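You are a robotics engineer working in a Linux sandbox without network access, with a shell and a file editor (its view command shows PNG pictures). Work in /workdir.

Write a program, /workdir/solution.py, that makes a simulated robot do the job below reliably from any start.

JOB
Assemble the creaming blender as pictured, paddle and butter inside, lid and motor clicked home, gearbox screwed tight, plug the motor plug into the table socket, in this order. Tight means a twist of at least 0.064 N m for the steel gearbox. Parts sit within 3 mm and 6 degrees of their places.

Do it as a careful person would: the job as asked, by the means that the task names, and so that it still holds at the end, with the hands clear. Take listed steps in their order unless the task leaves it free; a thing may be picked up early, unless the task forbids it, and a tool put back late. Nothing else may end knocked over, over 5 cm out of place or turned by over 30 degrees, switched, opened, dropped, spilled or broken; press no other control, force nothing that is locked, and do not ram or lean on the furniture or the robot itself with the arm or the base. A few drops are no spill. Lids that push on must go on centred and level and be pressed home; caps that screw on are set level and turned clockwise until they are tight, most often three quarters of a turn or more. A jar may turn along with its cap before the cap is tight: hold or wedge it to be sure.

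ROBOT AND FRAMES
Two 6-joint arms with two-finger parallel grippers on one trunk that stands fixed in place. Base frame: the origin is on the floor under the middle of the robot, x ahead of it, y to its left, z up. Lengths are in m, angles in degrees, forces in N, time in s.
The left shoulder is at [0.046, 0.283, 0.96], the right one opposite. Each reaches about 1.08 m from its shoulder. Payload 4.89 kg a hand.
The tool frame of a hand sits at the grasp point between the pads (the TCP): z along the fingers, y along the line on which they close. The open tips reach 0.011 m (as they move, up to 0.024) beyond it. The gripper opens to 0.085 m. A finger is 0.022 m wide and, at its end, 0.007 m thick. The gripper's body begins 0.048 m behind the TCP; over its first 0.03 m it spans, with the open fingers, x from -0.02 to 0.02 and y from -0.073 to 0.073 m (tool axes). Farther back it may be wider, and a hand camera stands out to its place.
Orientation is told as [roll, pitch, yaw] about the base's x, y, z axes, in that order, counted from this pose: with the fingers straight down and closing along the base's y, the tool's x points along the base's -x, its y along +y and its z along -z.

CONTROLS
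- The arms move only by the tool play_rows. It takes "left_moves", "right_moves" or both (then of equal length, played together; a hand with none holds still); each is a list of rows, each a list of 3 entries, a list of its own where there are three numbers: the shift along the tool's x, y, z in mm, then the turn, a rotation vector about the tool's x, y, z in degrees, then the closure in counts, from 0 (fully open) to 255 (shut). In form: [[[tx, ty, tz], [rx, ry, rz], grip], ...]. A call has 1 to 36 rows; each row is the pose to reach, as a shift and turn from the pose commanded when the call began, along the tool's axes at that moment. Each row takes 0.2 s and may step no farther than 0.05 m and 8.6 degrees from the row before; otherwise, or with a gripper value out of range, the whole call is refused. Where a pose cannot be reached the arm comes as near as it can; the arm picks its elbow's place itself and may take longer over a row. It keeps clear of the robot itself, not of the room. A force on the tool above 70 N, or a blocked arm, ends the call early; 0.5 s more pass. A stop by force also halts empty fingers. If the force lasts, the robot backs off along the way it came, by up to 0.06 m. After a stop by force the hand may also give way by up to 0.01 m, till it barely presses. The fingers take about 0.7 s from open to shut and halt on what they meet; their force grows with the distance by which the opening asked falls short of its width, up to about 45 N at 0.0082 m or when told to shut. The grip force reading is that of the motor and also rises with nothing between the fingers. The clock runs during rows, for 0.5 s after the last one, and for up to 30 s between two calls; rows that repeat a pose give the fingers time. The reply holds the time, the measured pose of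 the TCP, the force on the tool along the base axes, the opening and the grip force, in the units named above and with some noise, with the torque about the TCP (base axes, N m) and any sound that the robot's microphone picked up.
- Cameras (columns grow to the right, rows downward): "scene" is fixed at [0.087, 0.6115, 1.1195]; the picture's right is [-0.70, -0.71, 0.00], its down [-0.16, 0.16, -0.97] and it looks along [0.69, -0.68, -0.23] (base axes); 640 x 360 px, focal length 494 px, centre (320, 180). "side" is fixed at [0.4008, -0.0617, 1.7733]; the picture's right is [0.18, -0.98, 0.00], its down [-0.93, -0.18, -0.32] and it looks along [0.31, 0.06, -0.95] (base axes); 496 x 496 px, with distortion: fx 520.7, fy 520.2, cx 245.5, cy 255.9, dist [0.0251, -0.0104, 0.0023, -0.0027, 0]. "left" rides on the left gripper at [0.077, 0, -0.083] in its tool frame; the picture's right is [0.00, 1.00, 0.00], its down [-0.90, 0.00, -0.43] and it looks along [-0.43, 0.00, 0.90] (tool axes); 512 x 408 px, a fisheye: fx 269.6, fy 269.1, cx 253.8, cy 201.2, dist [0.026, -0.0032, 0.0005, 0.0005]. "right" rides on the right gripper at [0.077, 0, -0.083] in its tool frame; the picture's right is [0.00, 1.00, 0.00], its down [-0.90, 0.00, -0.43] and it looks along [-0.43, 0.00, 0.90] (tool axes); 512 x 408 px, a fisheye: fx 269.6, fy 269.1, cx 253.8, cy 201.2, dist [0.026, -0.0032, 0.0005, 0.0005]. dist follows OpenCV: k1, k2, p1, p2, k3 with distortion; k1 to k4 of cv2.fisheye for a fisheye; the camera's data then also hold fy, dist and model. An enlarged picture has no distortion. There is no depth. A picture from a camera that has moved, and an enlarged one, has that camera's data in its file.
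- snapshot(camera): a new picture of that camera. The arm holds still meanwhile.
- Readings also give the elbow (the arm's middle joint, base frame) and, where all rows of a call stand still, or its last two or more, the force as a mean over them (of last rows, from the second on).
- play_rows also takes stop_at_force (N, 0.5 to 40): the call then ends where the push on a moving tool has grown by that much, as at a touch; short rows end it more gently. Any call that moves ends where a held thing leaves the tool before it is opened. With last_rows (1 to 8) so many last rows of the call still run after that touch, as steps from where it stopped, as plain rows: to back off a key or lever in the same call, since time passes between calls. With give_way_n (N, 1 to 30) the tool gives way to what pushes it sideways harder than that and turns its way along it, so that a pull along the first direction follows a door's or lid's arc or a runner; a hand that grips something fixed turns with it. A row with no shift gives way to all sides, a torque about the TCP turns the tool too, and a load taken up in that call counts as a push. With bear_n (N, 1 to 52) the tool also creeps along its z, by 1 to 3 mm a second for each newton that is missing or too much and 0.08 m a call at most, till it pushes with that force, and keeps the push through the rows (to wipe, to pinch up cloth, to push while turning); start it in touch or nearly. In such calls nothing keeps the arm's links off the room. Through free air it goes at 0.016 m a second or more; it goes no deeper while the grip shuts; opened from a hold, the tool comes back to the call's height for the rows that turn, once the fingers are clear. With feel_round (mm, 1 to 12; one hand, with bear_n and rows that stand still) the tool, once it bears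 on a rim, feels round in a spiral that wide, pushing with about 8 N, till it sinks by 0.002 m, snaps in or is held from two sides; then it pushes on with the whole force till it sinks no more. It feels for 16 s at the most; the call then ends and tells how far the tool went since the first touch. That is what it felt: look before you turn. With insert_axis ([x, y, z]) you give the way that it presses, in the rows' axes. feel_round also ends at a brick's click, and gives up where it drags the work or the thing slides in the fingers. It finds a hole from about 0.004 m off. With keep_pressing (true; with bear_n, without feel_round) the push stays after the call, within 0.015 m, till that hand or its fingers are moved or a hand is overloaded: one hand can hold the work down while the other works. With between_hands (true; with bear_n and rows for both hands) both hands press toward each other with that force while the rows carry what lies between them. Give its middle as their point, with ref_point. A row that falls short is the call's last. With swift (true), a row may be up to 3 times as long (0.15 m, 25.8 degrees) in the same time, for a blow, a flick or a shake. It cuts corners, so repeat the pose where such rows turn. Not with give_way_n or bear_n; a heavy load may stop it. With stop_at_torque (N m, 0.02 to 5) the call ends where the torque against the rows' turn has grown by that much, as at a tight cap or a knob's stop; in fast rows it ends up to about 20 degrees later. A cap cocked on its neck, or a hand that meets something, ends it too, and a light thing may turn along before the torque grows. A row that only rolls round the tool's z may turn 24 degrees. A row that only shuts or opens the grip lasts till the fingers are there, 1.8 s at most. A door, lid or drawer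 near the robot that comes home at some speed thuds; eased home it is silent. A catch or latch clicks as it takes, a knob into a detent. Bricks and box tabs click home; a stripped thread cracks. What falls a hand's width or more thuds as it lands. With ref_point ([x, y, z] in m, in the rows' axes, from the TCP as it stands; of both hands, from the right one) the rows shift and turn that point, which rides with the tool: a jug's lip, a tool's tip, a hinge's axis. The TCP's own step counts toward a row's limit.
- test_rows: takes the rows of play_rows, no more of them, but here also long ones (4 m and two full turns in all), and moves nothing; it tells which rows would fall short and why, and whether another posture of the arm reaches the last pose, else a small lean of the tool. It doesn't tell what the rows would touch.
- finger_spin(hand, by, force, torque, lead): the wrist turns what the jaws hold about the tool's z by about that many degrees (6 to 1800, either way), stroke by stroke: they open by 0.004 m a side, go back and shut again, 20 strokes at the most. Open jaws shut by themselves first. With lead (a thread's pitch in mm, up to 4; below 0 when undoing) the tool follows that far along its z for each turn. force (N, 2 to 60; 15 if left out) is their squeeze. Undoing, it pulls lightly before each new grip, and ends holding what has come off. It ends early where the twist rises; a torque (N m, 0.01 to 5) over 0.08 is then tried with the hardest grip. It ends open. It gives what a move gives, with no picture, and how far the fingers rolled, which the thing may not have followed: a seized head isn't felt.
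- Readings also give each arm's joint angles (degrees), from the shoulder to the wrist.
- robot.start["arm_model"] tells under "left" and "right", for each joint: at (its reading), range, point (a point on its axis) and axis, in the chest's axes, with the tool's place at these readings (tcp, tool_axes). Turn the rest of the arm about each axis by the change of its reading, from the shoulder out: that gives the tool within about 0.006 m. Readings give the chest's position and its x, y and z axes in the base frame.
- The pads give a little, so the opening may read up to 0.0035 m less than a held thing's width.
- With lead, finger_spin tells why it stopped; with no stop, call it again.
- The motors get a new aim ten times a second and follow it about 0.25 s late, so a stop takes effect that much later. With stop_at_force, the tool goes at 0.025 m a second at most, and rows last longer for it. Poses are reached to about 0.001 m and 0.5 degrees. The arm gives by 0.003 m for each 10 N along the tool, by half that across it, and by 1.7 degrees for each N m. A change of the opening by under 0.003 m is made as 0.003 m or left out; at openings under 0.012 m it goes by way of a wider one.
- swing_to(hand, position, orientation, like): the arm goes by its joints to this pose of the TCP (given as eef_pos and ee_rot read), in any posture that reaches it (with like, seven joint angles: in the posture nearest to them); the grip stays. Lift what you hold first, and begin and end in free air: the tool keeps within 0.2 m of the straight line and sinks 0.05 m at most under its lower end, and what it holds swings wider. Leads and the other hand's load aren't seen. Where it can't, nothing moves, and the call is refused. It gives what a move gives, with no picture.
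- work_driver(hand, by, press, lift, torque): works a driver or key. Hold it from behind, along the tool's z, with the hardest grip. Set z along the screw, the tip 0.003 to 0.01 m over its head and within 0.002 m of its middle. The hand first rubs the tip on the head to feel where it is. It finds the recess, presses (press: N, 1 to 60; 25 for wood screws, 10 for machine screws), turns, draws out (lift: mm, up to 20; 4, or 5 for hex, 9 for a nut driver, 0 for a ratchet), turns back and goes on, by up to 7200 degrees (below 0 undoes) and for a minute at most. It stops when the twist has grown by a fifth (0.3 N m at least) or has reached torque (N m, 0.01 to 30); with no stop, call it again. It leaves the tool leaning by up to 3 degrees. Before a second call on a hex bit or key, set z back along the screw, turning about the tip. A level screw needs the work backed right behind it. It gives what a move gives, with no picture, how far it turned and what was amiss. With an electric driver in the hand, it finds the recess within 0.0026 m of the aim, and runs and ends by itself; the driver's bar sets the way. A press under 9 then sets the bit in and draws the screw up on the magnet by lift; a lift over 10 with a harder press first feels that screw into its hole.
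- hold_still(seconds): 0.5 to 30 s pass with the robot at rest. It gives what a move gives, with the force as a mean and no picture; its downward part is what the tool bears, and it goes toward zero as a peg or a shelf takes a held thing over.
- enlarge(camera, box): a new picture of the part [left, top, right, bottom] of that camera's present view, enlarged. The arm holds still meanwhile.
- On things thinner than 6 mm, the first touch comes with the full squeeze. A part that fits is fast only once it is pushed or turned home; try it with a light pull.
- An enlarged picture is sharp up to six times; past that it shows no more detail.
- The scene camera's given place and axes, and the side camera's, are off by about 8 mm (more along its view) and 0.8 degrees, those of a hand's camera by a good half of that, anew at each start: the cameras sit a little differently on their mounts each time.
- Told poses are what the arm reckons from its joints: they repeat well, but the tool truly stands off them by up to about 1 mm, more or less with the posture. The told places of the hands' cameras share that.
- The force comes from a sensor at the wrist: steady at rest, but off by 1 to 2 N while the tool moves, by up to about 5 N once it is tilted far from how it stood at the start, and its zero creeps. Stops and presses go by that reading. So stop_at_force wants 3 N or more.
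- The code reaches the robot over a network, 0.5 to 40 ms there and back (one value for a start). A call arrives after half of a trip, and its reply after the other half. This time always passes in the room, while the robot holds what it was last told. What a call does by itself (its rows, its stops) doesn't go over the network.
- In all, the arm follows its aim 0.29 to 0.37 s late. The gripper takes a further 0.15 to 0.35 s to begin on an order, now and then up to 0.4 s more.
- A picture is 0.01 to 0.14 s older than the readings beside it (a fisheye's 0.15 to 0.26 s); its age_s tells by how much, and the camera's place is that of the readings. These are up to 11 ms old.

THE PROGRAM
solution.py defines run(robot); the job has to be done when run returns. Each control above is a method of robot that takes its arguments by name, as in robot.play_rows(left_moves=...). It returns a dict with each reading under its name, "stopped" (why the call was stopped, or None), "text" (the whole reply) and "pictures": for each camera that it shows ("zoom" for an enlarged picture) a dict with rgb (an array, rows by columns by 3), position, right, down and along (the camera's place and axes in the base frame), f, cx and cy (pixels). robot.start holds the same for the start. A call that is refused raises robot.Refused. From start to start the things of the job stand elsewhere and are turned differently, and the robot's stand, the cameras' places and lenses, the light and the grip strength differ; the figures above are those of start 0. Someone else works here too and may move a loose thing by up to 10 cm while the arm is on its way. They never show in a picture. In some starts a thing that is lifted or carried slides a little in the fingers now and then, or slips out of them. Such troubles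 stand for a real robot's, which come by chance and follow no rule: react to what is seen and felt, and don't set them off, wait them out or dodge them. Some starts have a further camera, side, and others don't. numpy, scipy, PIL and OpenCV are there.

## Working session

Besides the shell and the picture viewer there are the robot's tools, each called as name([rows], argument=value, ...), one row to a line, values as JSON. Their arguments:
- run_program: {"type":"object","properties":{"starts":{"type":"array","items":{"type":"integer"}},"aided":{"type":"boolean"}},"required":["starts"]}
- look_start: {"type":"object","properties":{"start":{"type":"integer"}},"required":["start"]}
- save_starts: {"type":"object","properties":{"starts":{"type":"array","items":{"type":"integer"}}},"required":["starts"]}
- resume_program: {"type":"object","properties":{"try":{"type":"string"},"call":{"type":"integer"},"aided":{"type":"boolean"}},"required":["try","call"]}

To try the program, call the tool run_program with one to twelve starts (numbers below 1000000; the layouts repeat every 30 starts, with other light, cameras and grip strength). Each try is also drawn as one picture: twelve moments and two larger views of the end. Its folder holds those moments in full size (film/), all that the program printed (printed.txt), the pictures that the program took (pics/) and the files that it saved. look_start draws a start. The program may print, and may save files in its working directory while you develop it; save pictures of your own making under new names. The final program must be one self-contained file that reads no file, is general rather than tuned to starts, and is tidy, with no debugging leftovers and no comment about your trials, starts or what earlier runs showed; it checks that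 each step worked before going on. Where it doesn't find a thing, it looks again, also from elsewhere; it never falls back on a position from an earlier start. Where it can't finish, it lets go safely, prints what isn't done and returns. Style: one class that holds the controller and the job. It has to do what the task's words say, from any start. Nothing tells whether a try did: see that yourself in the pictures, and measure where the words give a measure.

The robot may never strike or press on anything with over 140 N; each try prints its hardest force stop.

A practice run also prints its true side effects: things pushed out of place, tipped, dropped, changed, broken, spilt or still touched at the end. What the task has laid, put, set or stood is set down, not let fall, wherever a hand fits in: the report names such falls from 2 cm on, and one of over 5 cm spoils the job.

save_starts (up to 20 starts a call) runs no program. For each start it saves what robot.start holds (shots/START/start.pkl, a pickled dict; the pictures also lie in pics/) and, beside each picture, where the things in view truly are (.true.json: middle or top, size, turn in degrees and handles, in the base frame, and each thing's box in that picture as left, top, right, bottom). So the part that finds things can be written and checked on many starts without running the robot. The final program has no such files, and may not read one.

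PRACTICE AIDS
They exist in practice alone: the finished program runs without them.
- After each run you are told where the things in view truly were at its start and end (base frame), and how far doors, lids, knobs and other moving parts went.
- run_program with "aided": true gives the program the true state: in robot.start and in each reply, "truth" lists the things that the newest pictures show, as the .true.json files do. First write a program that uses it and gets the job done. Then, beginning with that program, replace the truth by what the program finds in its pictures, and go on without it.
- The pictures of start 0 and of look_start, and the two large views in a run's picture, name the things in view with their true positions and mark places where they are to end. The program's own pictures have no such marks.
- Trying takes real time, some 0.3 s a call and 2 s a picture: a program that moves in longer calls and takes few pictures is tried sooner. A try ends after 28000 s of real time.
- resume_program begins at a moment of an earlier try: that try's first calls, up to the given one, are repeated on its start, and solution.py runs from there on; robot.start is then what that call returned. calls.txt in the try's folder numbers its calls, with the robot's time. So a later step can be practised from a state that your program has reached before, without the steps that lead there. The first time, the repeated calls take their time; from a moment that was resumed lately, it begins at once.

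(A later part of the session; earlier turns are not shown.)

```bash
cd /workdir; python3 - <<'E'
import cv2,numpy as np,json,glob,pickle
ims=[cv2.imread(f'/workdir/shots/{i}/pics/000_side.png') for i in range(30)]
print(set(i.shape for i in ims))
for i,im in enumerate(ims): cv2.putText(im,str(i),(5,25),0,0.9,(0,255,0),2)
for k in range(3):
    sub=[cv2.resize(x,(496,496)) for x in ims[k*10:k*10+10]]+[np.zeros((496,496,3),np.uint8)]*2
    cv2.imwrite(f'/tmp/sd{k}.png',np.vstack([np.hstack(sub[r*4:r*4+4]) for r in range(3)]))
for i in range(30):
    T={}
    for f in glob.glob(f'shots/{i}/pics/*.true.json'):
        for t in json.load(open(f))['things']:
            T[t['name']]=t
    s=pickle.load(open(f'shots/{i}/start.pkl','rb'))
    m=T['blender motor']
    print(i,m['centre'],m['yaw'],m['tilt'],m['foot_top_z'],T.get('motor holder',{}).get('centre'),T['table socket']['centre'],T['motor plug']['tilt'],'|',np.round(s['left_eef_pos'],2),s['left_ee_rot'],np.round(s['right_eef_pos'],2),s['right_ee_rot'])
    if 'motor holder' in T: h=T['motor holder']
print(h)
E
```

```text
{(496, 496, 3)}
0 [0.627, -0.147, 0.765] -62.0 92 [0.73, 0.801] None [0.846, -0.245, 0.784] 90 | [0.61 0.23 1.14] [0.0, 0.0, 0.0] [ 0.52 -0.22  1.04] [0.0, 0.0, 0.0]
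1 [0.684, 0.046, 0.766] 25.0 92 [0.734, 0.798] None [0.846, -0.245, 0.784] 90 | [0.57 0.3  1.07] [-0.1, 0.0, 0.1] [ 0.51 -0.22  1.1 ] [-0.1, 0.0, -0.1]
2 [0.733, 0.25, 0.766] 12.0 92 [0.724, 0.807] [0.764, -0.099, 0.75] [0.637, -0.135, 0.784] 90 | [0.55 0.29 1.06] [0.0, -0.1, 0.0] [ 0.55 -0.12  1.06] [0.0, 0.0, 0.0]
3 [0.979, 0.005, 0.765] 120.0 92 [0.73, 0.8] None [0.846, -0.245, 0.784] 90 | [0.57 0.23 1.12] [0.0, 0.0, 0.0] [ 0.5  -0.24  1.05] [0.1, 0.0, 0.0]
4 [0.856, -0.055, 0.838] -86.0 0 [0.744, 0.932] None [0.846, -0.195, 0.784] 90 | [0.66 0.41 1.11] [0.0, 0.0, 0.0] [ 0.54 -0.16  1.1 ] [0.1, 0.0, 0.0]
5 [0.73, 0.07, 0.766] 148.0 92 [0.734, 0.797] None [0.846, -0.245, 0.784] 90 | [0.66 0.3  1.11] [0.0, 0.0, 0.0] [ 0.54 -0.24  1.04] [0.0, 0.0, 0.0]
6 [0.642, -0.105, 0.766] 108.0 92 [0.735, 0.797] [0.91, -0.13, 0.75] [0.846, -0.245, 0.784] 90 | [0.51 0.24 1.1 ] [0.0, -0.1, 0.0] [ 0.68 -0.33  1.07] [0.0, 0.0, 0.0]
7 [0.683, 0.018, 0.765] 40.0 92 [0.73, 0.8] None [0.846, -0.245, 0.784] 90 | [0.52 0.21 1.06] [0.0, 0.0, 0.0] [ 0.64 -0.29  1.11] [0.0, 0.0, 0.0]
8 [0.711, 0.089, 0.766] 56.0 92 [0.724, 0.807] None [0.846, -0.245, 0.784] 90 | [0.62 0.3  1.08] [0.0, 0.0, 0.0] [ 0.59 -0.22  1.08] [0.0, 0.0, 0.0]
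9 [0.678, -0.126, 0.766] -37.0 92 [0.73, 0.802] None [0.846, -0.245, 0.784] 90 | [0.5  0.24 1.1 ] [0.0, 0.0, 0.0] [ 0.53 -0.3   1.13] [-0.1, 0.0, 0.0]
10 [0.778, 0.082, 0.765] 137.0 92 [0.73, 0.8] None [0.896, -0.145, 0.784] 90 | [0.5  0.26 1.12] [0.0, 0.0, 0.0] [ 0.55 -0.09  1.11] [0.0, 0.1, -0.1]
11 [0.936, -0.048, 0.838] -83.0 0 [0.744, 0.932] [0.936, -0.048, 0.75] [0.846, -0.145, 0.784] 90 | [0.55 0.28 1.05] [0.0, 0.1, -0.1] [ 0.62 -0.16  1.05] [0.1, 0.1, 0.0]
12 [0.897, -0.098, 0.838] -82.0 0 [0.744, 0.932] None [0.846, -0.245, 0.784] 90 | [0.54 0.16 1.13] [0.0, 0.0, 0.0] [ 0.59 -0.23  1.08] [0.0, 0.0, 0.0]
13 [0.85, -0.132, 0.838] -98.0 0 [0.744, 0.932] None [0.846, -0.245, 0.784] 90 | [0.5  0.25 1.14] [0.0, 0.0, 0.0] [ 0.6  -0.27  1.13] [0.0, 0.0, 0.0]
14 [0.93, 0.004, 0.765] 85.0 92 [0.73, 0.8] None [0.846, -0.245, 0.784] 90 | [0.52 0.2  1.13] [0.0, 0.0, 0.0] [ 0.6  -0.24  1.06] [0.0, 0.0, 0.0]
15 [0.988, -0.017, 0.765] 164.0 92 [0.73, 0.8] None [0.846, -0.245, 0.784] 90 | [0.57 0.25 1.08] [0.0, -0.1, 0.0] [ 0.5  -0.26  1.13] [0.1, -0.1, 0.0]
16 [0.744, -0.133, 0.765] -75.0 92 [0.73, 0.8] None [0.846, -0.245, 0.784] 90 | [0.58 0.18 1.1 ] [-0.1, 0.0, 0.1] [ 0.56 -0.23  1.13] [0.0, 0.0, 0.0]
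17 [0.762, 0.034, 0.765] -35.0 92 [0.73, 0.8] None [0.846, -0.245, 0.784] 90 | [0.69 0.32 1.06] [0.0, 0.0, 0.0] [ 0.53 -0.17  1.08] [0.0, 0.0, 0.0]
18 [0.672, -0.035, 0.766] -124.0 92 [0.728, 0.803] None [0.846, -0.245, 0.784] 90 | [0.67 0.29 1.06] [0.0, -0.1, 0.1] [ 0.51 -0.24  1.05] [0.0, 0.0, 0.0]
19 [0.8, 0.151, 0.766] -140.0 92 [0.732, 0.799] None [0.846, -0.245, 0.784] 90 | [0.6  0.28 1.08] [0.0, 0.0, 0.0] [ 0.51 -0.22  1.13] [0.0, 0.1, 0.0]
20 [0.821, 0.235, 0.766] -136.0 92 [0.73, 0.801] None [0.846, -0.145, 0.784] 90 | [0.64 0.38 1.05] [0.0, 0.0, 0.0] [ 0.55 -0.11  1.14] [0.0, 0.0, 0.0]
21 [0.768, -0.117, 0.765] -163.0 92 [0.73, 0.8] None [0.846, -0.245, 0.784] 90 | [0.62 0.3  1.13] [0.0, -0.1, 0.0] [ 0.52 -0.2   1.15] [0.1, -0.1, 0.0]
22 [1.003, -0.017, 0.766] 169.0 92 [0.728, 0.803] None [0.846, -0.245, 0.784] 90 | [0.57 0.21 1.09] [0.0, 0.0, 0.0] [ 0.5  -0.25  1.09] [0.0, 0.0, 0.0]
23 [0.935, 0.016, 0.767] 39.0 89 [0.73, 0.805] None [0.846, -0.245, 0.784] 90 | [0.6  0.26 1.06] [0.0, 0.0, 0.1] [ 0.63 -0.3   1.08] [0.0, 0.0, 0.0]
24 [0.883, -0.115, 0.766] 96.0 92 [0.729, 0.802] [0.764, -0.099, 0.75] [0.637, -0.135, 0.784] 90 | [0.5  0.25 1.1 ] [0.0, 0.0, 0.1] [ 0.67 -0.3   1.09] [0.0, 0.0, 0.0]
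25 [0.703, 0.11, 0.766] 24.0 92 [0.728, 0.804] None [0.846, -0.145, 0.784] 90 | [0.53 0.27 1.06] [0.0, 0.0, 0.0] [ 0.53 -0.17  1.1 ] [0.1, 0.0, 0.0]
26 [0.945, 0.006, 0.765] -138.0 92 [0.73, 0.8] None [0.846, -0.245, 0.784] 90 | [0.65 0.3  1.1 ] [0.0, 0.0, -0.1] [ 0.59 -0.3   1.13] [0.0, 0.0, 0.0]
27 [0.715, -0.145, 0.765] 39.0 92 [0.73, 0.8] None [0.846, -0.245, 0.784] 90 | [0.53 0.17 1.12] [0.0, -0.1, 0.0] [ 0.56 -0.29  1.13] [0.0, 0.0, 0.0]
28 [0.93, -0.154, 0.838] -79.0 0 [0.744, 0.932] None [0.846, -0.245, 0.784] 90 | [0.54 0.16 1.1 ] [0.0, 0.0, 0.0] [ 0.52 -0.22  1.15] [0.0, -0.1, 0.0]
29 [0.681, 0.057, 0.766] 57.0 92 [0.728, 0.804] None [0.896, -0.195, 0.784] 90 | [0.62 0.29 1.09] [0.0, 0.0, 0.0] [ 0.52 -0.2   1.13] [0.0, 0.0, 0.0]
{'name': 'motor holder', 'centre': [0.764, -0.099, 0.75], 'size': [0.09, 0.09, 0.02], 'yaw': -135.0, 'tilt': 0, 'foot_top_z': [0.74, 0.76], 'box': [81, 231, 118, 267]}
```

View /tmp/sd0.png

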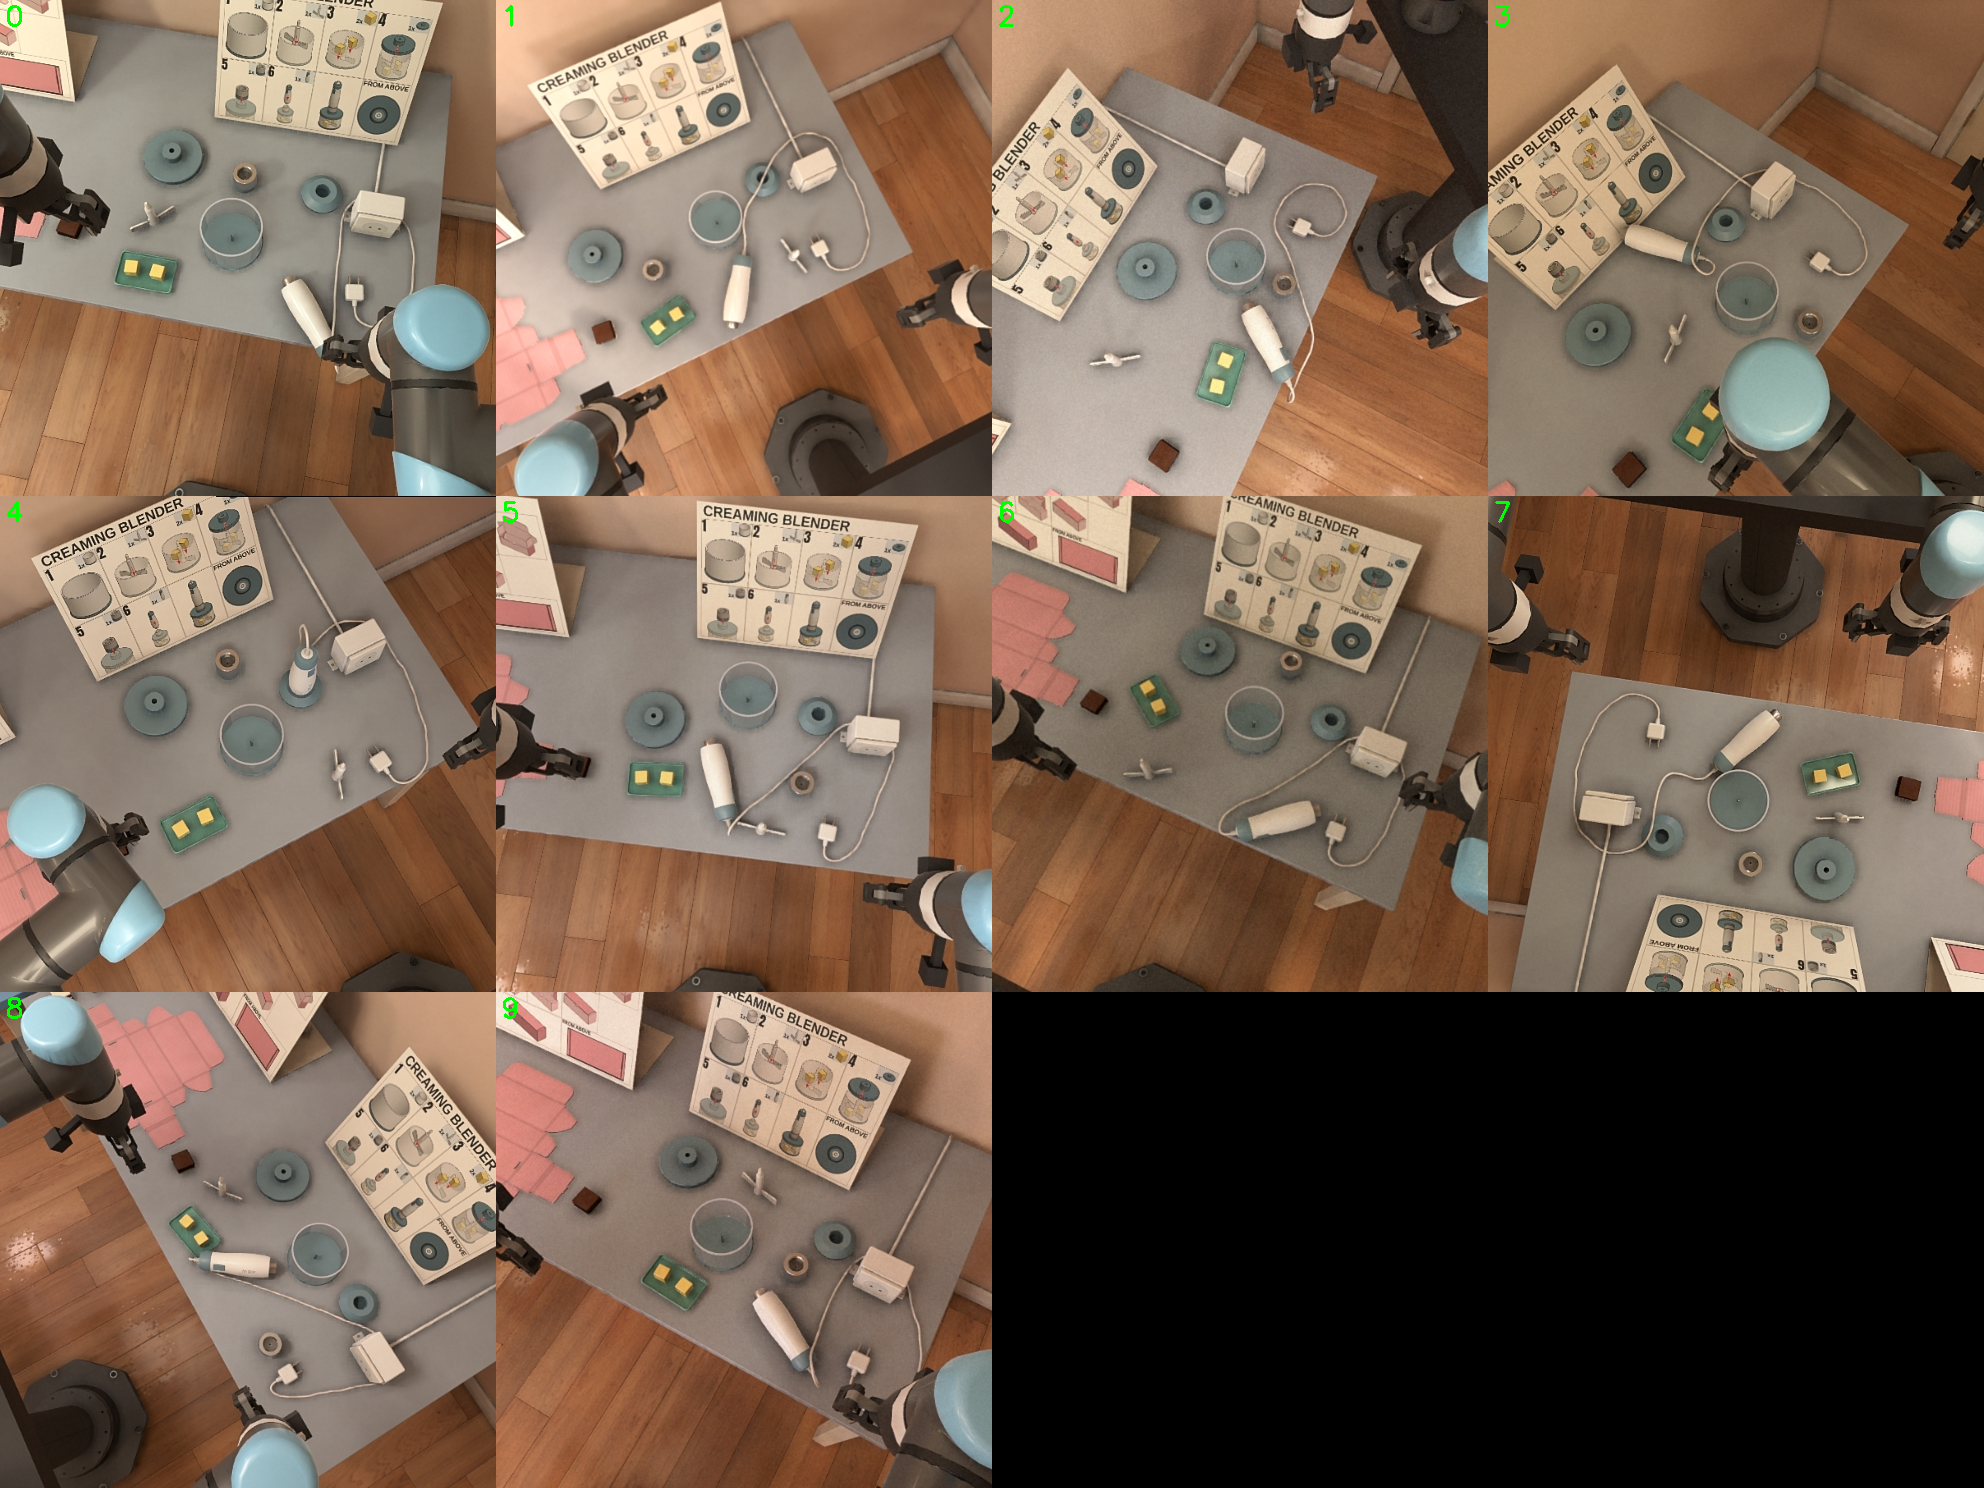

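```bash
cd /workdir; cat > solution.py <<'E'
def run(robot):
    for cam, box in [("side",[210,0,330,80]),("side",[310,0,430,90]),("side",[210,60,330,140]),("side",[305,70,425,150]),
                     ("scene",[110,230,195,295]),("scene",[160,232,235,312]),("scene",[210,212,270,258]),("scene",[240,205,325,290]),("scene",[345,215,480,275]),("scene",[310,175,385,235]),
                     ("side",[225,158,265,198]),("side",[330,270,380,320])]:
        r=robot.enlarge(camera=cam, box=box)
        p=r["pictures"]["zoom"]
        print(cam,box,{k:(v if k!='rgb' else v.shape) for k,v in p.items()}, r.get('clock'))
    print(r['text'])
    r=robot.enlarge(camera='left', box=[100,100,300,260])
    p=r["pictures"]["zoom"]
    print({k:(v if k!='rgb' else v.shape) for k,v in p.items()}, r.get('clock'))
    r=robot.snapshot(camera='left')
    print(r.keys(), r['text'])
    print(robot.start.get('truth'))
    print([x for x in dir(robot) if not x.startswith('_')])
E
```

```text
(no output)
```

run_program(starts=[0], aided=true)

```text
start 0: the program ran to its end; ended at 1 s after 14 calls; force stops 0; side effects: none; picture: runs/003_start0/film.png
truly, at the start (base frame, m): round creaming tub middle [0.766, 0.04, 0.782], turned -86.0 degrees; creaming paddle middle [0.78, 0.215, 0.786], turned -49.0 degrees; butter cube middle [0.664, 0.228, 0.757], turned -84.0 degrees; butter cube middle [0.665, 0.174, 0.757], turned -93.0 degrees; creaming tub lid middle [0.936, 0.209, 0.757], turned -83.0 degrees; steel gearbox middle [0.907, 0.041, 0.763], turned 100.0 degrees; blender motor middle [0.627, -0.147, 0.765], turned -62.0 degrees; motor plug middle [0.711, -0.225, 0.749], turned -82.0 degrees; table socket middle [0.846, -0.245, 0.784], turned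 -90.0 degrees; motor cord middle [0.742, -0.247, 0.751]; butter plate middle [0.664, 0.201, 0.744], turned -89.0 degrees; brownie middle [0.73, 0.38, 0.752], turned -96.0 degrees
truly, at the end (base frame, m): round creaming tub middle [0.766, 0.04, 0.782], turned -86.0 degrees; creaming paddle middle [0.78, 0.215, 0.786], turned -49.0 degrees; butter cube middle [0.664, 0.228, 0.757], turned -84.0 degrees; butter cube middle [0.665, 0.174, 0.757], turned -93.0 degrees; creaming tub lid middle [0.936, 0.209, 0.757], turned -83.0 degrees; steel gearbox middle [0.907, 0.041, 0.763], turned 100.0 degrees; blender motor middle [0.627, -0.147, 0.765], turned -62.0 degrees; motor plug middle [0.711, -0.225, 0.749], turned -82.0 degrees; table socket middle [0.846, -0.245, 0.784], turned -90.0 degrees; motor cord middle [0.742, -0.247, 0.751]; butter plate middle [0.664, 0.201, 0.744], turned -89.0 degrees; brownie middle [0.73, 0.38, 0.752], turned -96.0 degrees
: (496, 496, 3)} None
side [330, 270, 380, 320] {'position': array([ 0.4008, -0.0617,  1.7733]), 'right': array([ 0.1847, -0.9828,  0.    ]), 'down': array([-0.9316, -0.1751, -0.3187]), 'along': array([ 0.3132,  0.0589, -0.9479]), 'f': 5162.1, 'cx': -837.6, 'cy': -139.1, 'age_s': 0.078, 'rgb': (496, 496, 3)} None
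9.91 times; it has an f, cx and cy of its own
{'position': array([0.5322, 0.2278, 1.2245]), 'right': array([-8.e-04,  1.e+00, -0.e+00]), 'down': array([9.028e-01, 6.000e-04, 4.300e-01]), 'along': array([ 4.300e-01,  3.000e-04, -9.028e-01]), 'f': 602.2, 'cx': 402.8, 'cy': 314.1, 'age_s': 0.21, 'rgb': (512, 512, 3)} None
dict_keys(['stopped', 'text', 'taken', 'truth', 'pictures']) taken
[{'name': 'round creaming tub', 'centre': [0.766, 0.04, 0.782], 'size': [0.128, 0.128, 0.085], 'yaw': -86.0, 'tilt': 0, 'foot_top_z': [0.74, 0.825]}, {'name': 'creaming paddle', 'centre': [0.78, 0.215, 0.786], 'size': [0.104, 0.024, 0.092], 'yaw': -49.0, 'tilt': 0, 'foot_top_z': [0.74, 0.832]}, {'name': 'butter cube', 'centre': [0.664, 0.228, 0.757], 'size': [0.026, 0.026, 0.026], 'yaw': -84.0, 'tilt': 0, 'foot_top_z': [0.744, 0.77]}, {'name': 'butter cube', 'centre': [0.665, 0.174, 0.757], 'size': [0.026, 0.026, 0.026], 'yaw': -93.0, 'tilt': 0, 'foot_top_z': [0.744, 0.77]}, {'name': 'creaming tub lid', 'centre': [0.936, 0.209, 0.757], 'size': [0.133, 0.133, 0.034], 'yaw': -83.0, 'tilt': 0, 'foot_top_z': [0.74, 0.774]}, {'name': 'steel gearbox', 'centre': [0.907, 0.041, 0.763], 'size': [0.053, 0.053, 0.046], 'yaw': 100.0, 'tilt': 0, 'foot_top_z': [0.74, 0.786]}, {'name': 'blender motor', 'centre': [0.627, -0.147, 0.765], 'size': [0.054, 0.054, 0.188], 'yaw': -62.0, 'tilt': 92, 'foot_top_z': [0.73, 0.801]}, {'name': 'motor plug', 'centre': [0.711, -0.225, 0.749], 'size': [0.036, 0.018, 0.053], 'yaw': -82.0, 'tilt': 90, 'foot_top_z': [0.74, 0.758]}, {'name': 'table socket', 'centre': [0.846, -0.245, 0.784], 'size': [0.084, 0.084, 0.022], 'yaw': -90.0, 'tilt': 90, 'foot_top_z': [0.742, 0.826]}, {'name': 'motor cord', 'centre': [0.742, -0.247, 0.751], 'corners': [[0.904, -0.202, 0.754], [0.535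, -0.209, 0.777], [0.535, -0.214, 0.767], [0.893, -0.297, 0.744]], 'top_z': 0.788}, {'name': 'butter plate', 'centre': [0.664, 0.201, 0.744], 'size': [0.12, 0.075, 0.008], 'yaw': -89.0, 'tilt': 0, 'foot_top_z': [0.74, 0.748]}, {'name': 'brownie', 'centre': [0.73, 0.38, 0.752], 'size': [0.046, 0.046, 0.025], 'yaw': -96.0, 'tilt': 0, 'foot_top_z': [0.74, 0.765]}]
['Refused', 'start']
```

```bash
cd /workdir; ls runs/003_start0 runs/003_start0/pics; cat runs/003_start0/calls.txt; head -c 1500 runs/003_start0/printed.txt; python3 - <<'E'
import cv2,numpy as np,glob
fs=sorted(glob.glob('/workdir/runs/003_start0/pics/*zoom*.png'))
ims=[cv2.imread(f) for f in fs]
print([i.shape for i in ims])
cv2.imwrite('/tmp/a.png',np.vstack([np.hstack(ims[0:2]),np.hstack(ims[2:4])]))
r=[cv2.resize(i,(500,500)) for i in ims[4:12]]
cv2.imwrite('/tmp/b.png',np.vstack([np.hstack(r[0:4]),np.hstack(r[4:8])]))
E
```

```text
runs/003_start0:
calls.txt
film
film.png
pics
printed.txt
solution.py

runs/003_start0/pics:
000_left.json
000_left.png
000_right.json
000_right.png
000_scene.json
000_scene.png
000_side.json
000_side.png
001_zoom.json
001_zoom.png
002_zoom.json
002_zoom.png
003_zoom.json
003_zoom.png
004_zoom.json
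004_zoom.png
005_zoom.json
005_zoom.png
006_zoom.json
006_zoom.png
007_zoom.json
007_zoom.png
008_zoom.json
008_zoom.png
009_zoom.json
009_zoom.png
010_zoom.json
010_zoom.png
011_zoom.json
011_zoom.png
012_zoom.json
012_zoom.png
013_zoom.json
013_zoom.png
014_left.json
014_left.png
1 0.0 s enlarge
2 0.1 s enlarge
3 0.1 s enlarge
4 0.2 s enlarge
5 0.2 s enlarge
6 0.3 s enlarge
7 0.3 s enlarge
8 0.3 s enlarge
9 0.4 s enlarge
10 0.4 s enlarge
11 0.5 s enlarge
12 0.5 s enlarge
13 0.6 s enlarge
14 0.6 s snapshot
side [210, 0, 330, 80] {'position': array([ 0.4008, -0.0617,  1.7733]), 'right': array([ 0.1847, -0.9828,  0.    ]), 'down': array([-0.9316, -0.1751, -0.3187]), 'along': array([ 0.3132,  0.0589, -0.9479]), 'f': 2153.8, 'cx': 145.8, 'cy': 1058.4, 'age_s': 0.064, 'rgb': (496, 496, 3)} None
side [310, 0, 430, 90] {'position': array([ 0.4008, -0.0617,  1.7733]), 'right': array([ 0.1847, -0.9828,  0.    ]), 'down': array([-0.9316, -0.1751, -0.3187]), 'along': array([ 0.3132,  0.0589, -0.9479]), 'f': 2155.3, 'cx': -267.7, 'cy': 1059.1, 'age_s': 0.047, 'rgb': (496, 496, 3)} None
side [210, 60, 330, 140] {'position': array([ 0.4008, -0.0617,  1.7733]), 'right': array([ 0.1847, -0.9828,  0.    ]), 'down': array([-0.9316, -0.1751, -0.3187]), 'along': array([ 0.3132,  0.0589, -0.9479]), 'f': 2150.8, 'cx': 146.2, 'cy': 892.3, 'age_s': 0.087, 'rgb': (496, 496, 3)} None
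side [305, 70, 425, 150] {'position': array([ 0.4008, -0.0617,  1.7733]), 'right': array([ 0.1847, -0.9828,  0.    ]), 'down': array([-0.9316, -0.1751, -0.3187]), 'along': array([ 0.3132,  0.0589, -0.9479]), 'f': 2152.4, 'cx': -246.3, 'cy': 851.5, 'age_s': 0.061, 'rgb': (496, 496, 3)} None
scene [110, 230, 195, 295] {'position': array([0.087 , 0.6115, 1.1195]), 'right': array([-0.7024, -0.7118,  0.    ]), 'down': array([-0.1633,  0.1611, -0.9733]), 'along': array([ 0.6929, -0.6836, -0.2294]), 'f': 2739.0, 'cx': 1247.7, 'cy': -276.9, 'age_s': 0.085, 'rgb': (360, 640, 3)} None
scene [160, 232, 235, 312] {'position': array([0.[(496, 496, 3), (496, 496, 3), (496, 496, 3), (496, 496, 3), (360, 640, 3), (360, 640, 3), (360, 640, 3), (360, 640, 3), (360, 640, 3), (360, 640, 3), (496, 496, 3), (496, 496, 3), (512, 512, 3)]
```

View /tmp/a.png

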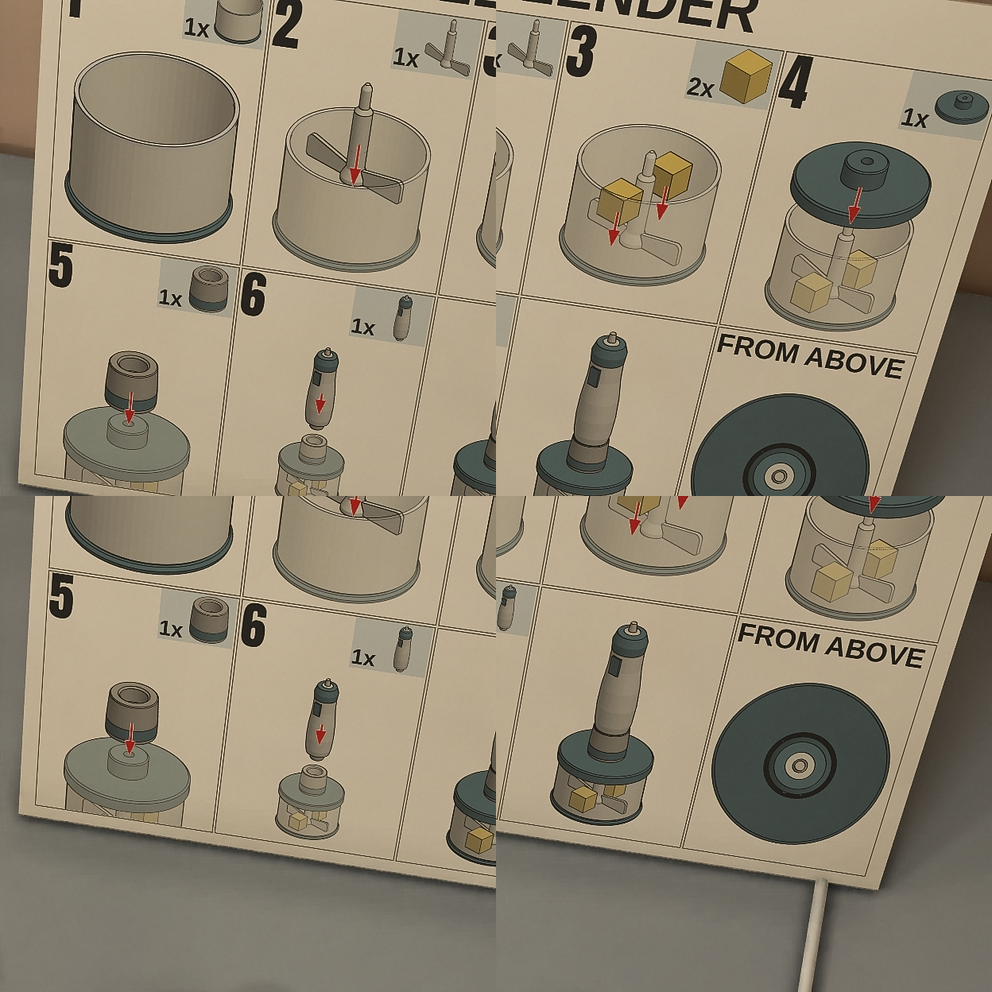

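View /tmp/b.png

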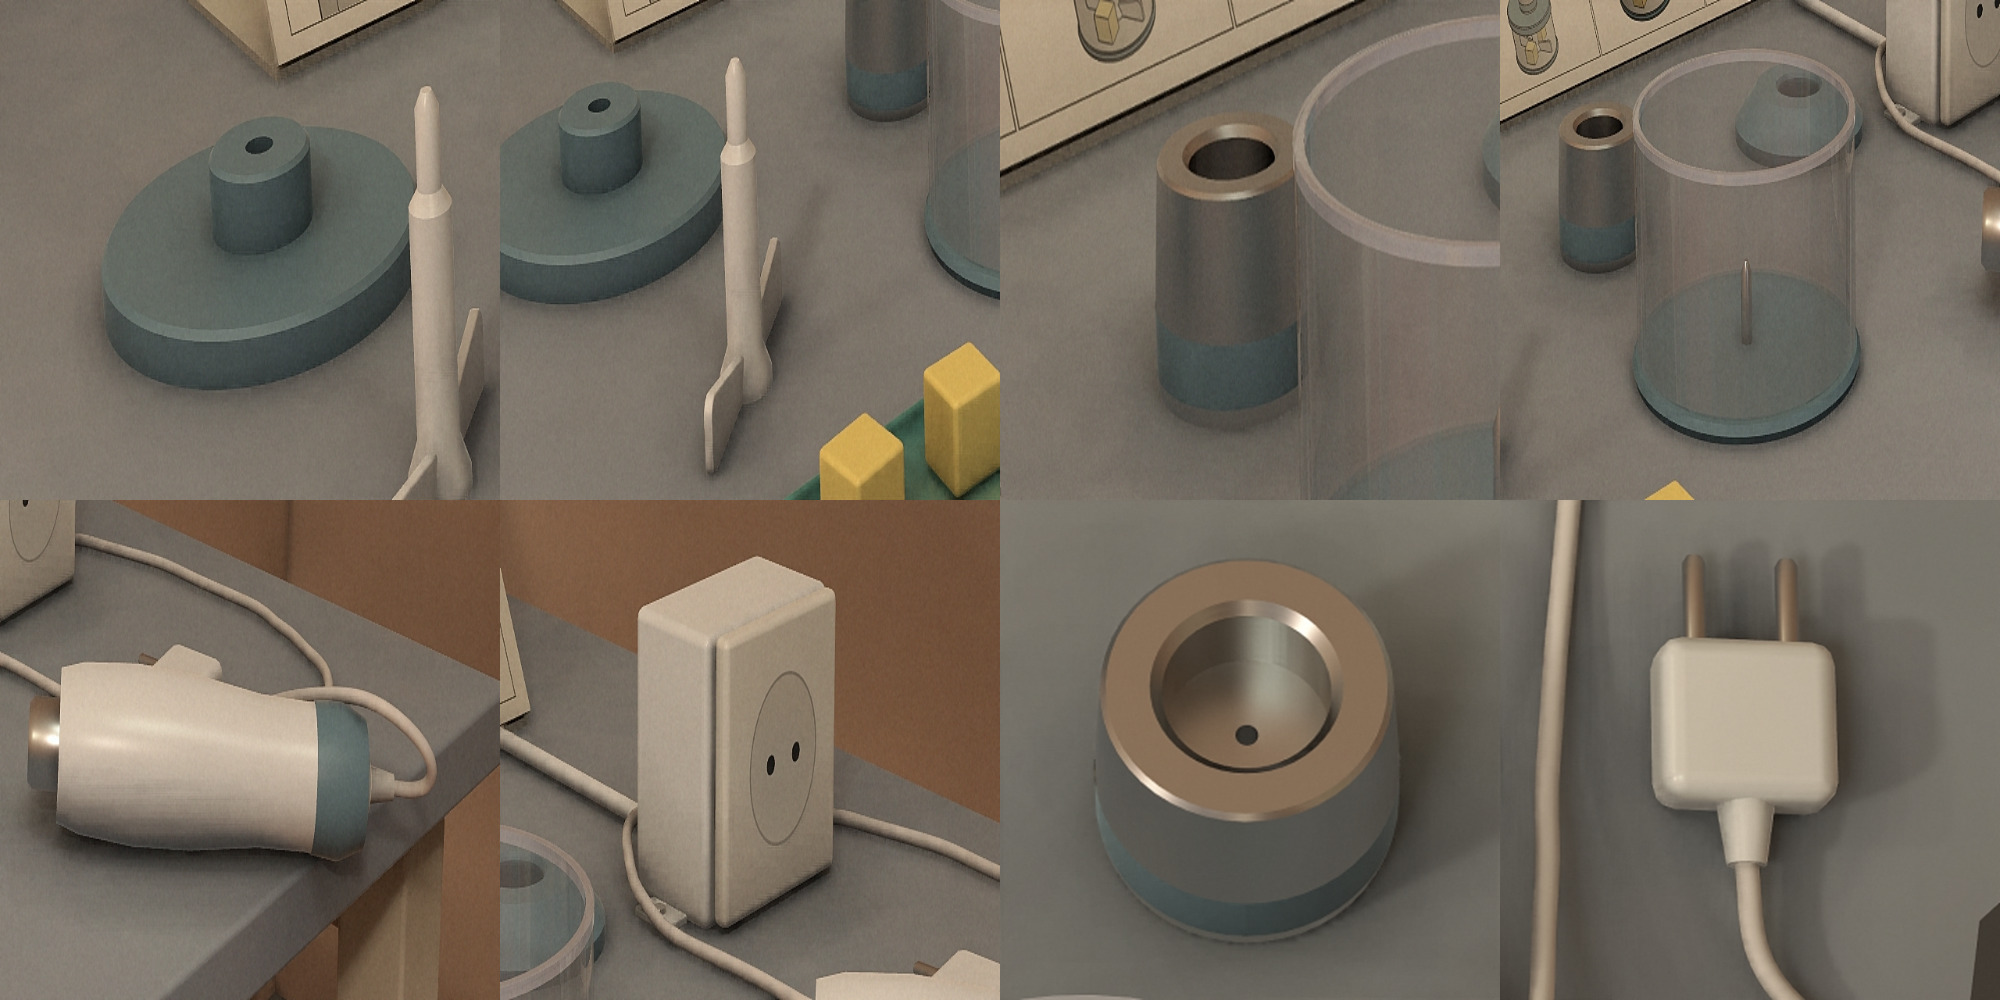

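```bash
mkdir -p /workdir/dev; cd /workdir; cat > dev/base.py <<'E'
import numpy as np, cv2, pickle, os, time
from scipy.spatial.transform import Rotation as Rot
DOWN = np.diag([-1.0, 1.0, -1.0])
X, Y, Z = np.eye(3)
def unit(v): return np.asarray(v, float) / np.linalg.norm(v)
def rot(axis, deg): return Rot.from_rotvec(unit(axis) * np.radians(deg)).as_matrix()
def rotvec(R): return Rot.from_matrix(R).as_rotvec(degrees=True)
def counts(width): return int(np.clip(round(255 * (0.085 - width) / 0.085), 0, 255))
class Ctl:
    def __init__(s, robot):
        s.robot = robot; s.last = dict(robot.start); s.grip = {'left': 0, 'right': 0}; s.log=[]
        for h in s.grip:
            w=s.last.get(h+'_width',0.085)
            if s.last.get(h+'_grip_force',0)>8: w-=0.009
            s.grip[h]=counts(w)
    def pose(s, h):
        return np.array(s.last[h + '_eef_pos']), Rot.from_euler('xyz', s.last[h + '_ee_rot'], degrees=True).as_matrix() @ DOWN
    def call(s, name, verbose=False, **kw):
        r = getattr(s.robot, name)(**kw); s.last.update(r)
        if verbose: print(name, r['text'])
        return r
    def brief(s,h,tag=''):
        l=s.last
        print(tag,h,'t',l['clock'],'p',l[h+'_eef_pos'],l[h+'_ee_rot'],'F',l[h+'_force'],'T',l[h+'_wrist_torque'],'w',l[h+'_width'],'gf',l[h+'_grip_force'],'stop',l['stopped'], [x for x in l['text'].split('\n') if not x.startswith(('left_','right_','chest','clock'))])
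    def move(s, h, p, R=None, grip=None, step=0.035, turn=7.0, hold=0, **kw):
        p0, R0 = s.pose(h); R = R0 if R is None else R
        if grip is not None: s.grip[h] = grip
        d = R0.T @ (np.asarray(p) - p0); w = rotvec(R0.T @ R)
        n = max(1, int(np.ceil(max(np.linalg.norm(d) / step, np.linalg.norm(w) / turn))))
        if n+hold > 36:
            s.move(h, p0 + R0 @ d / 2, R0 @ Rot.from_rotvec(w / 2, degrees=True).as_matrix(), grip, step, turn, **kw)
            return s.move(h, p, R, grip, step, turn, hold, **kw)
        rows = [[list(map(float,d * 1000 * min(k,n) / n)), list(map(float,w * min(k,n) / n)), s.grip[h]] for k in range(1, n + 1+hold)]
        return s.call('play_rows', **{h + '_moves': rows}, **kw)
    def close(s, h, g, n=2, **kw):
        s.grip[h] = g
        return s.call('play_rows', **{h + '_moves': [[[0, 0, 0], [0, 0, 0], g]] * n}, **kw)
    def truth(s, name):
        return [t for t in s.last['truth'] if t['name'] == name]
    def show(s,*names):
        for t in s.last.get('truth',[]):
            if any(n in t['name'] for n in names): print('   ',{k:v for k,v in t.items() if k not in('size',)})
    def zoom(s,cam,pt,half):
        """enlarge round a world point; half = half size in m"""
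        if cam in ('left','right'):
            p,R=s.pose(cam); pos=p+R@[0.077,0,-0.083]; A=np.array([R@[0,1,0],R@[-0.9028,0,-0.43],R@[-0.43,0,0.9028]])
            c=s.robot.start['pictures'].get(cam) or dict(f=269.6,cx=253.8,cy=201.2)
            v=A@(np.asarray(pt)-pos); r=np.hypot(v[0],v[1]); th=np.arctan2(r,v[2]); th*=1+0.026*th*th
            u=np.array([c['cx'],c['cy']])+c['f']*th*v[:2]/max(r,1e-9); hw=c['f']*half/np.linalg.norm(v); W,H=512,408
        else:
            c=s.cams[cam]; v=np.array([c['right'],c['down'],c['along']])@(np.asarray(pt)-c['position'])
            u=np.array([c['cx'],c['cy']])+c['f']*v[:2]/v[2]; hw=c['f']*half/v[2]; H,W=c['rgb'].shape[:2]
        box=[int(max(0,u[0]-hw)),int(max(0,u[1]-hw)),int(min(W,u[0]+hw)),int(min(H,u[1]+hw))]
        try:
            r=s.robot.enlarge(camera=cam,box=box)
        except s.robot.Refused as e:
            print('refused',box,e); return None
        if 'truth' in r: s.last['truth']=r['truth']
        return r['pictures']['zoom']
E
cat > dev/e1.py <<'E'
def run(robot):
    print(os.getcwd(), os.listdir('.'), os.path.exists('/workdir/dev/base.py'))
    c=Ctl(robot); c.cams=robot.start['pictures']
    t=time.time()
    r=c.move('left',[0.62,0.2,1.0]); print(time.time()-t, r.keys(), list(r['pictures'])); print(r['text'])
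    for g in [30,60,90,120,150,180,200,220,240,255,0]:
        t=time.time(); c.close('left',g); c.brief('left',f'{g} {time.time()-t:.1f}')
    for R in [rot(Y,-25)@DOWN, rot(Z,40)@rot(Y,-25)@DOWN, rot(X,25)@rot(Z,-60)@DOWN, rot(Z,120)@DOWN]:
        c.move('left',[0.65,0.2,0.98],R); c.brief('left'); print(c.last['left_joint angles'], rotvec(R.T@c.pose('left')[1]))
        c.call('hold_still',seconds=1); c.brief('left')
        c.call('snapshot',camera='left')
    print(robot.test_rows(left_moves=[[[0,0,0],[0,0,10],0],[[0,900,0],[0,0,10],0]]))
E
cat dev/base.py dev/e1.py > solution.py
```

```text
(no output)
```

run_program(starts=[0], aided=true)

```text
start 0: the program ran to its end; ended at 39 s after 25 calls; force stops 0; side effects: none; picture: runs/004_start0/film.png
truly, at the start (base frame, m): round creaming tub middle [0.766, 0.04, 0.782], turned -86.0 degrees; creaming paddle middle [0.78, 0.215, 0.786], turned -49.0 degrees; butter cube middle [0.664, 0.228, 0.757], turned -84.0 degrees; butter cube middle [0.665, 0.174, 0.757], turned -93.0 degrees; creaming tub lid middle [0.936, 0.209, 0.757], turned -83.0 degrees; steel gearbox middle [0.907, 0.041, 0.763], turned 100.0 degrees; blender motor middle [0.627, -0.147, 0.765], turned -62.0 degrees; motor plug middle [0.711, -0.225, 0.749], turned -82.0 degrees; table socket middle [0.846, -0.245, 0.784], turned -90.0 degrees; motor cord middle [0.742, -0.247, 0.751]; butter plate middle [0.664, 0.201, 0.744], turned -89.0 degrees; brownie middle [0.73, 0.38, 0.752], turned -96.0 degrees
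truly, at the end (base frame, m): round creaming tub middle [0.766, 0.04, 0.782], turned -86.0 degrees; creaming paddle middle [0.78, 0.215, 0.786], turned -49.0 degrees; butter cube middle [0.664, 0.228, 0.757], turned -84.0 degrees; butter cube middle [0.665, 0.174, 0.757], turned -93.0 degrees; creaming tub lid middle [0.936, 0.209, 0.757], turned -83.0 degrees; steel gearbox middle [0.907, 0.041, 0.763], turned 100.0 degrees; blender motor middle [0.627, -0.147, 0.765], turned -62.0 degrees; motor plug middle [0.711, -0.225, 0.749], turned -82.0 degrees; table socket middle [0.846, -0.245, 0.784], turned -90.0 degrees; butter plate middle [0.664, 0.201, 0.744], turned -89.0 degrees; brownie middle [0.73, 0.38, 0.752], turned -96.0 degrees; motor cord middle [0.742, -0.247, 0.751]; pink cake box right inner wall middle [0.733, 0.474, 0.741], turned to 0.0 degrees (shut 90.0, open 0.0); pink cake box right wall top middle [0.733, 0.505, 0.741], turned to -0.0 degrees (shut 90.0, open 0.0); pink cake box right outer wall middle [0.733, 0.537, 0.741], turned to -0.0 degrees (shut 90.0, open 0.0); pink cake box right front ear middle [0.661, 0.551, 0.741], turned to -0.0 degrees (shut 90.0, open 0.0)
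truly, parts that move: pink cake box right inner wall turns from 90 (shut) to 0 (open) degrees: 0 at the start, 0 to 0 on the way, 0 at the end; pink cake box right wall top turns from 90 (shut) to 0 (open) degrees: -0 at the start, -0 to -0 on the way, -0 at the end; pink cake box right front ear turns from 90 (shut) to 0 (open) degrees: -0 at the start, -0 to -0 on the way, -0 at the end; pink cake box right outer wall turns from 90 (shut) to 0 (open) degrees: -0 at the start, -0 to -0 on the way, -0 at the end
p_z': [0.74, 0.825]}, {'name': 'creaming paddle', 'centre': [0.78, 0.215, 0.786], 'size': [0.104, 0.024, 0.092], 'yaw': -49.0, 'tilt': 0, 'foot_top_z': [0.74, 0.832]}, {'name': 'butter cube', 'centre': [0.664, 0.228, 0.757], 'size': [0.026, 0.026, 0.026], 'yaw': -84.0, 'tilt': 0, 'foot_top_z': [0.744, 0.77]}, {'name': 'butter cube', 'centre': [0.665, 0.174, 0.757], 'size': [0.026, 0.026, 0.026], 'yaw': -93.0, 'tilt': 0, 'foot_top_z': [0.744, 0.77]}, {'name': 'creaming tub lid', 'centre': [0.936, 0.209, 0.757], 'size': [0.133, 0.133, 0.034], 'yaw': -83.0, 'tilt': 0, 'foot_top_z': [0.74, 0.774]}, {'name': 'steel gearbox', 'centre': [0.907, 0.041, 0.763], 'size': [0.053, 0.053, 0.046], 'yaw': 100.0, 'tilt': 0, 'foot_top_z': [0.74, 0.786]}, {'name': 'blender motor', 'centre': [0.627, -0.147, 0.765], 'size': [0.054, 0.054, 0.188], 'yaw': -62.0, 'tilt': 92, 'foot_top_z': [0.73, 0.801]}, {'name': 'motor plug', 'centre': [0.711, -0.225, 0.749], 'size': [0.036, 0.018, 0.053], 'yaw': -82.0, 'tilt': 90, 'foot_top_z': [0.74, 0.758]}, {'name': 'table socket', 'centre': [0.846, -0.245, 0.784], 'size': [0.084, 0.084, 0.022], 'yaw': -90.0, 'tilt': 90, 'foot_top_z': [0.742, 0.826]}, {'name': 'butter plate', 'centre': [0.664, 0.201, 0.744], 'size': [0.12, 0.075, 0.008], 'yaw': -89.0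, 'tilt': 0, 'foot_top_z': [0.74, 0.748]}, {'name': 'brownie', 'centre': [0.73, 0.38, 0.752], 'size': [0.046, 0.046, 0.025], 'yaw': -96.0, 'tilt': 0, 'foot_top_z': [0.74, 0.765]}, {'name': 'motor cord', 'centre': [0.742, -0.247, 0.751], 'corners': [[0.904, -0.202, 0.754], [0.535, -0.209, 0.777], [0.535, -0.214, 0.767], [0.893, -0.297, 0.744]], 'top_z': 0.788}, {'name': 'pink cake box right inner wall', 'centre': [0.733, 0.474, 0.741], 'handles': [[0.733, 0.453, 0.741]], 'moves': 'turns', 'axis': [-1.0, 0.0, 0.0], 'pivot': [0.733, 0.502, 0.741], 'now': 0.0, 'shut_open': [90.0, 0.0]}, {'name': 'pink cake box right wall top', 'centre': [0.733, 0.505, 0.741], 'moves': 'turns', 'axis': [-1.0, 0.0, 0.0], 'pivot': [0.733, 0.509, 0.741], 'now': -0.0, 'shut_open': [90.0, 0.0]}, {'name': 'pink cake box right outer wall', 'centre': [0.733, 0.537, 0.741], 'moves': 'turns', 'axis': [-1.0, 0.0, 0.0], 'pivot': [0.733, 0.567, 0.741], 'now': -0.0, 'shut_open': [90.0, 0.0]}, {'name': 'pink cake box right front ear', 'centre': [0.661, 0.551, 0.741], 'handles': [[0.665, 0.538, 0.741]], 'moves': 'turns', 'axis': [-1.0, 0.0, 0.0], 'pivot': [0.659, 0.57, 0.741], 'now': -0.0, 'shut_open': [90.0, 0.0]}], 'pictures': {}}
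```

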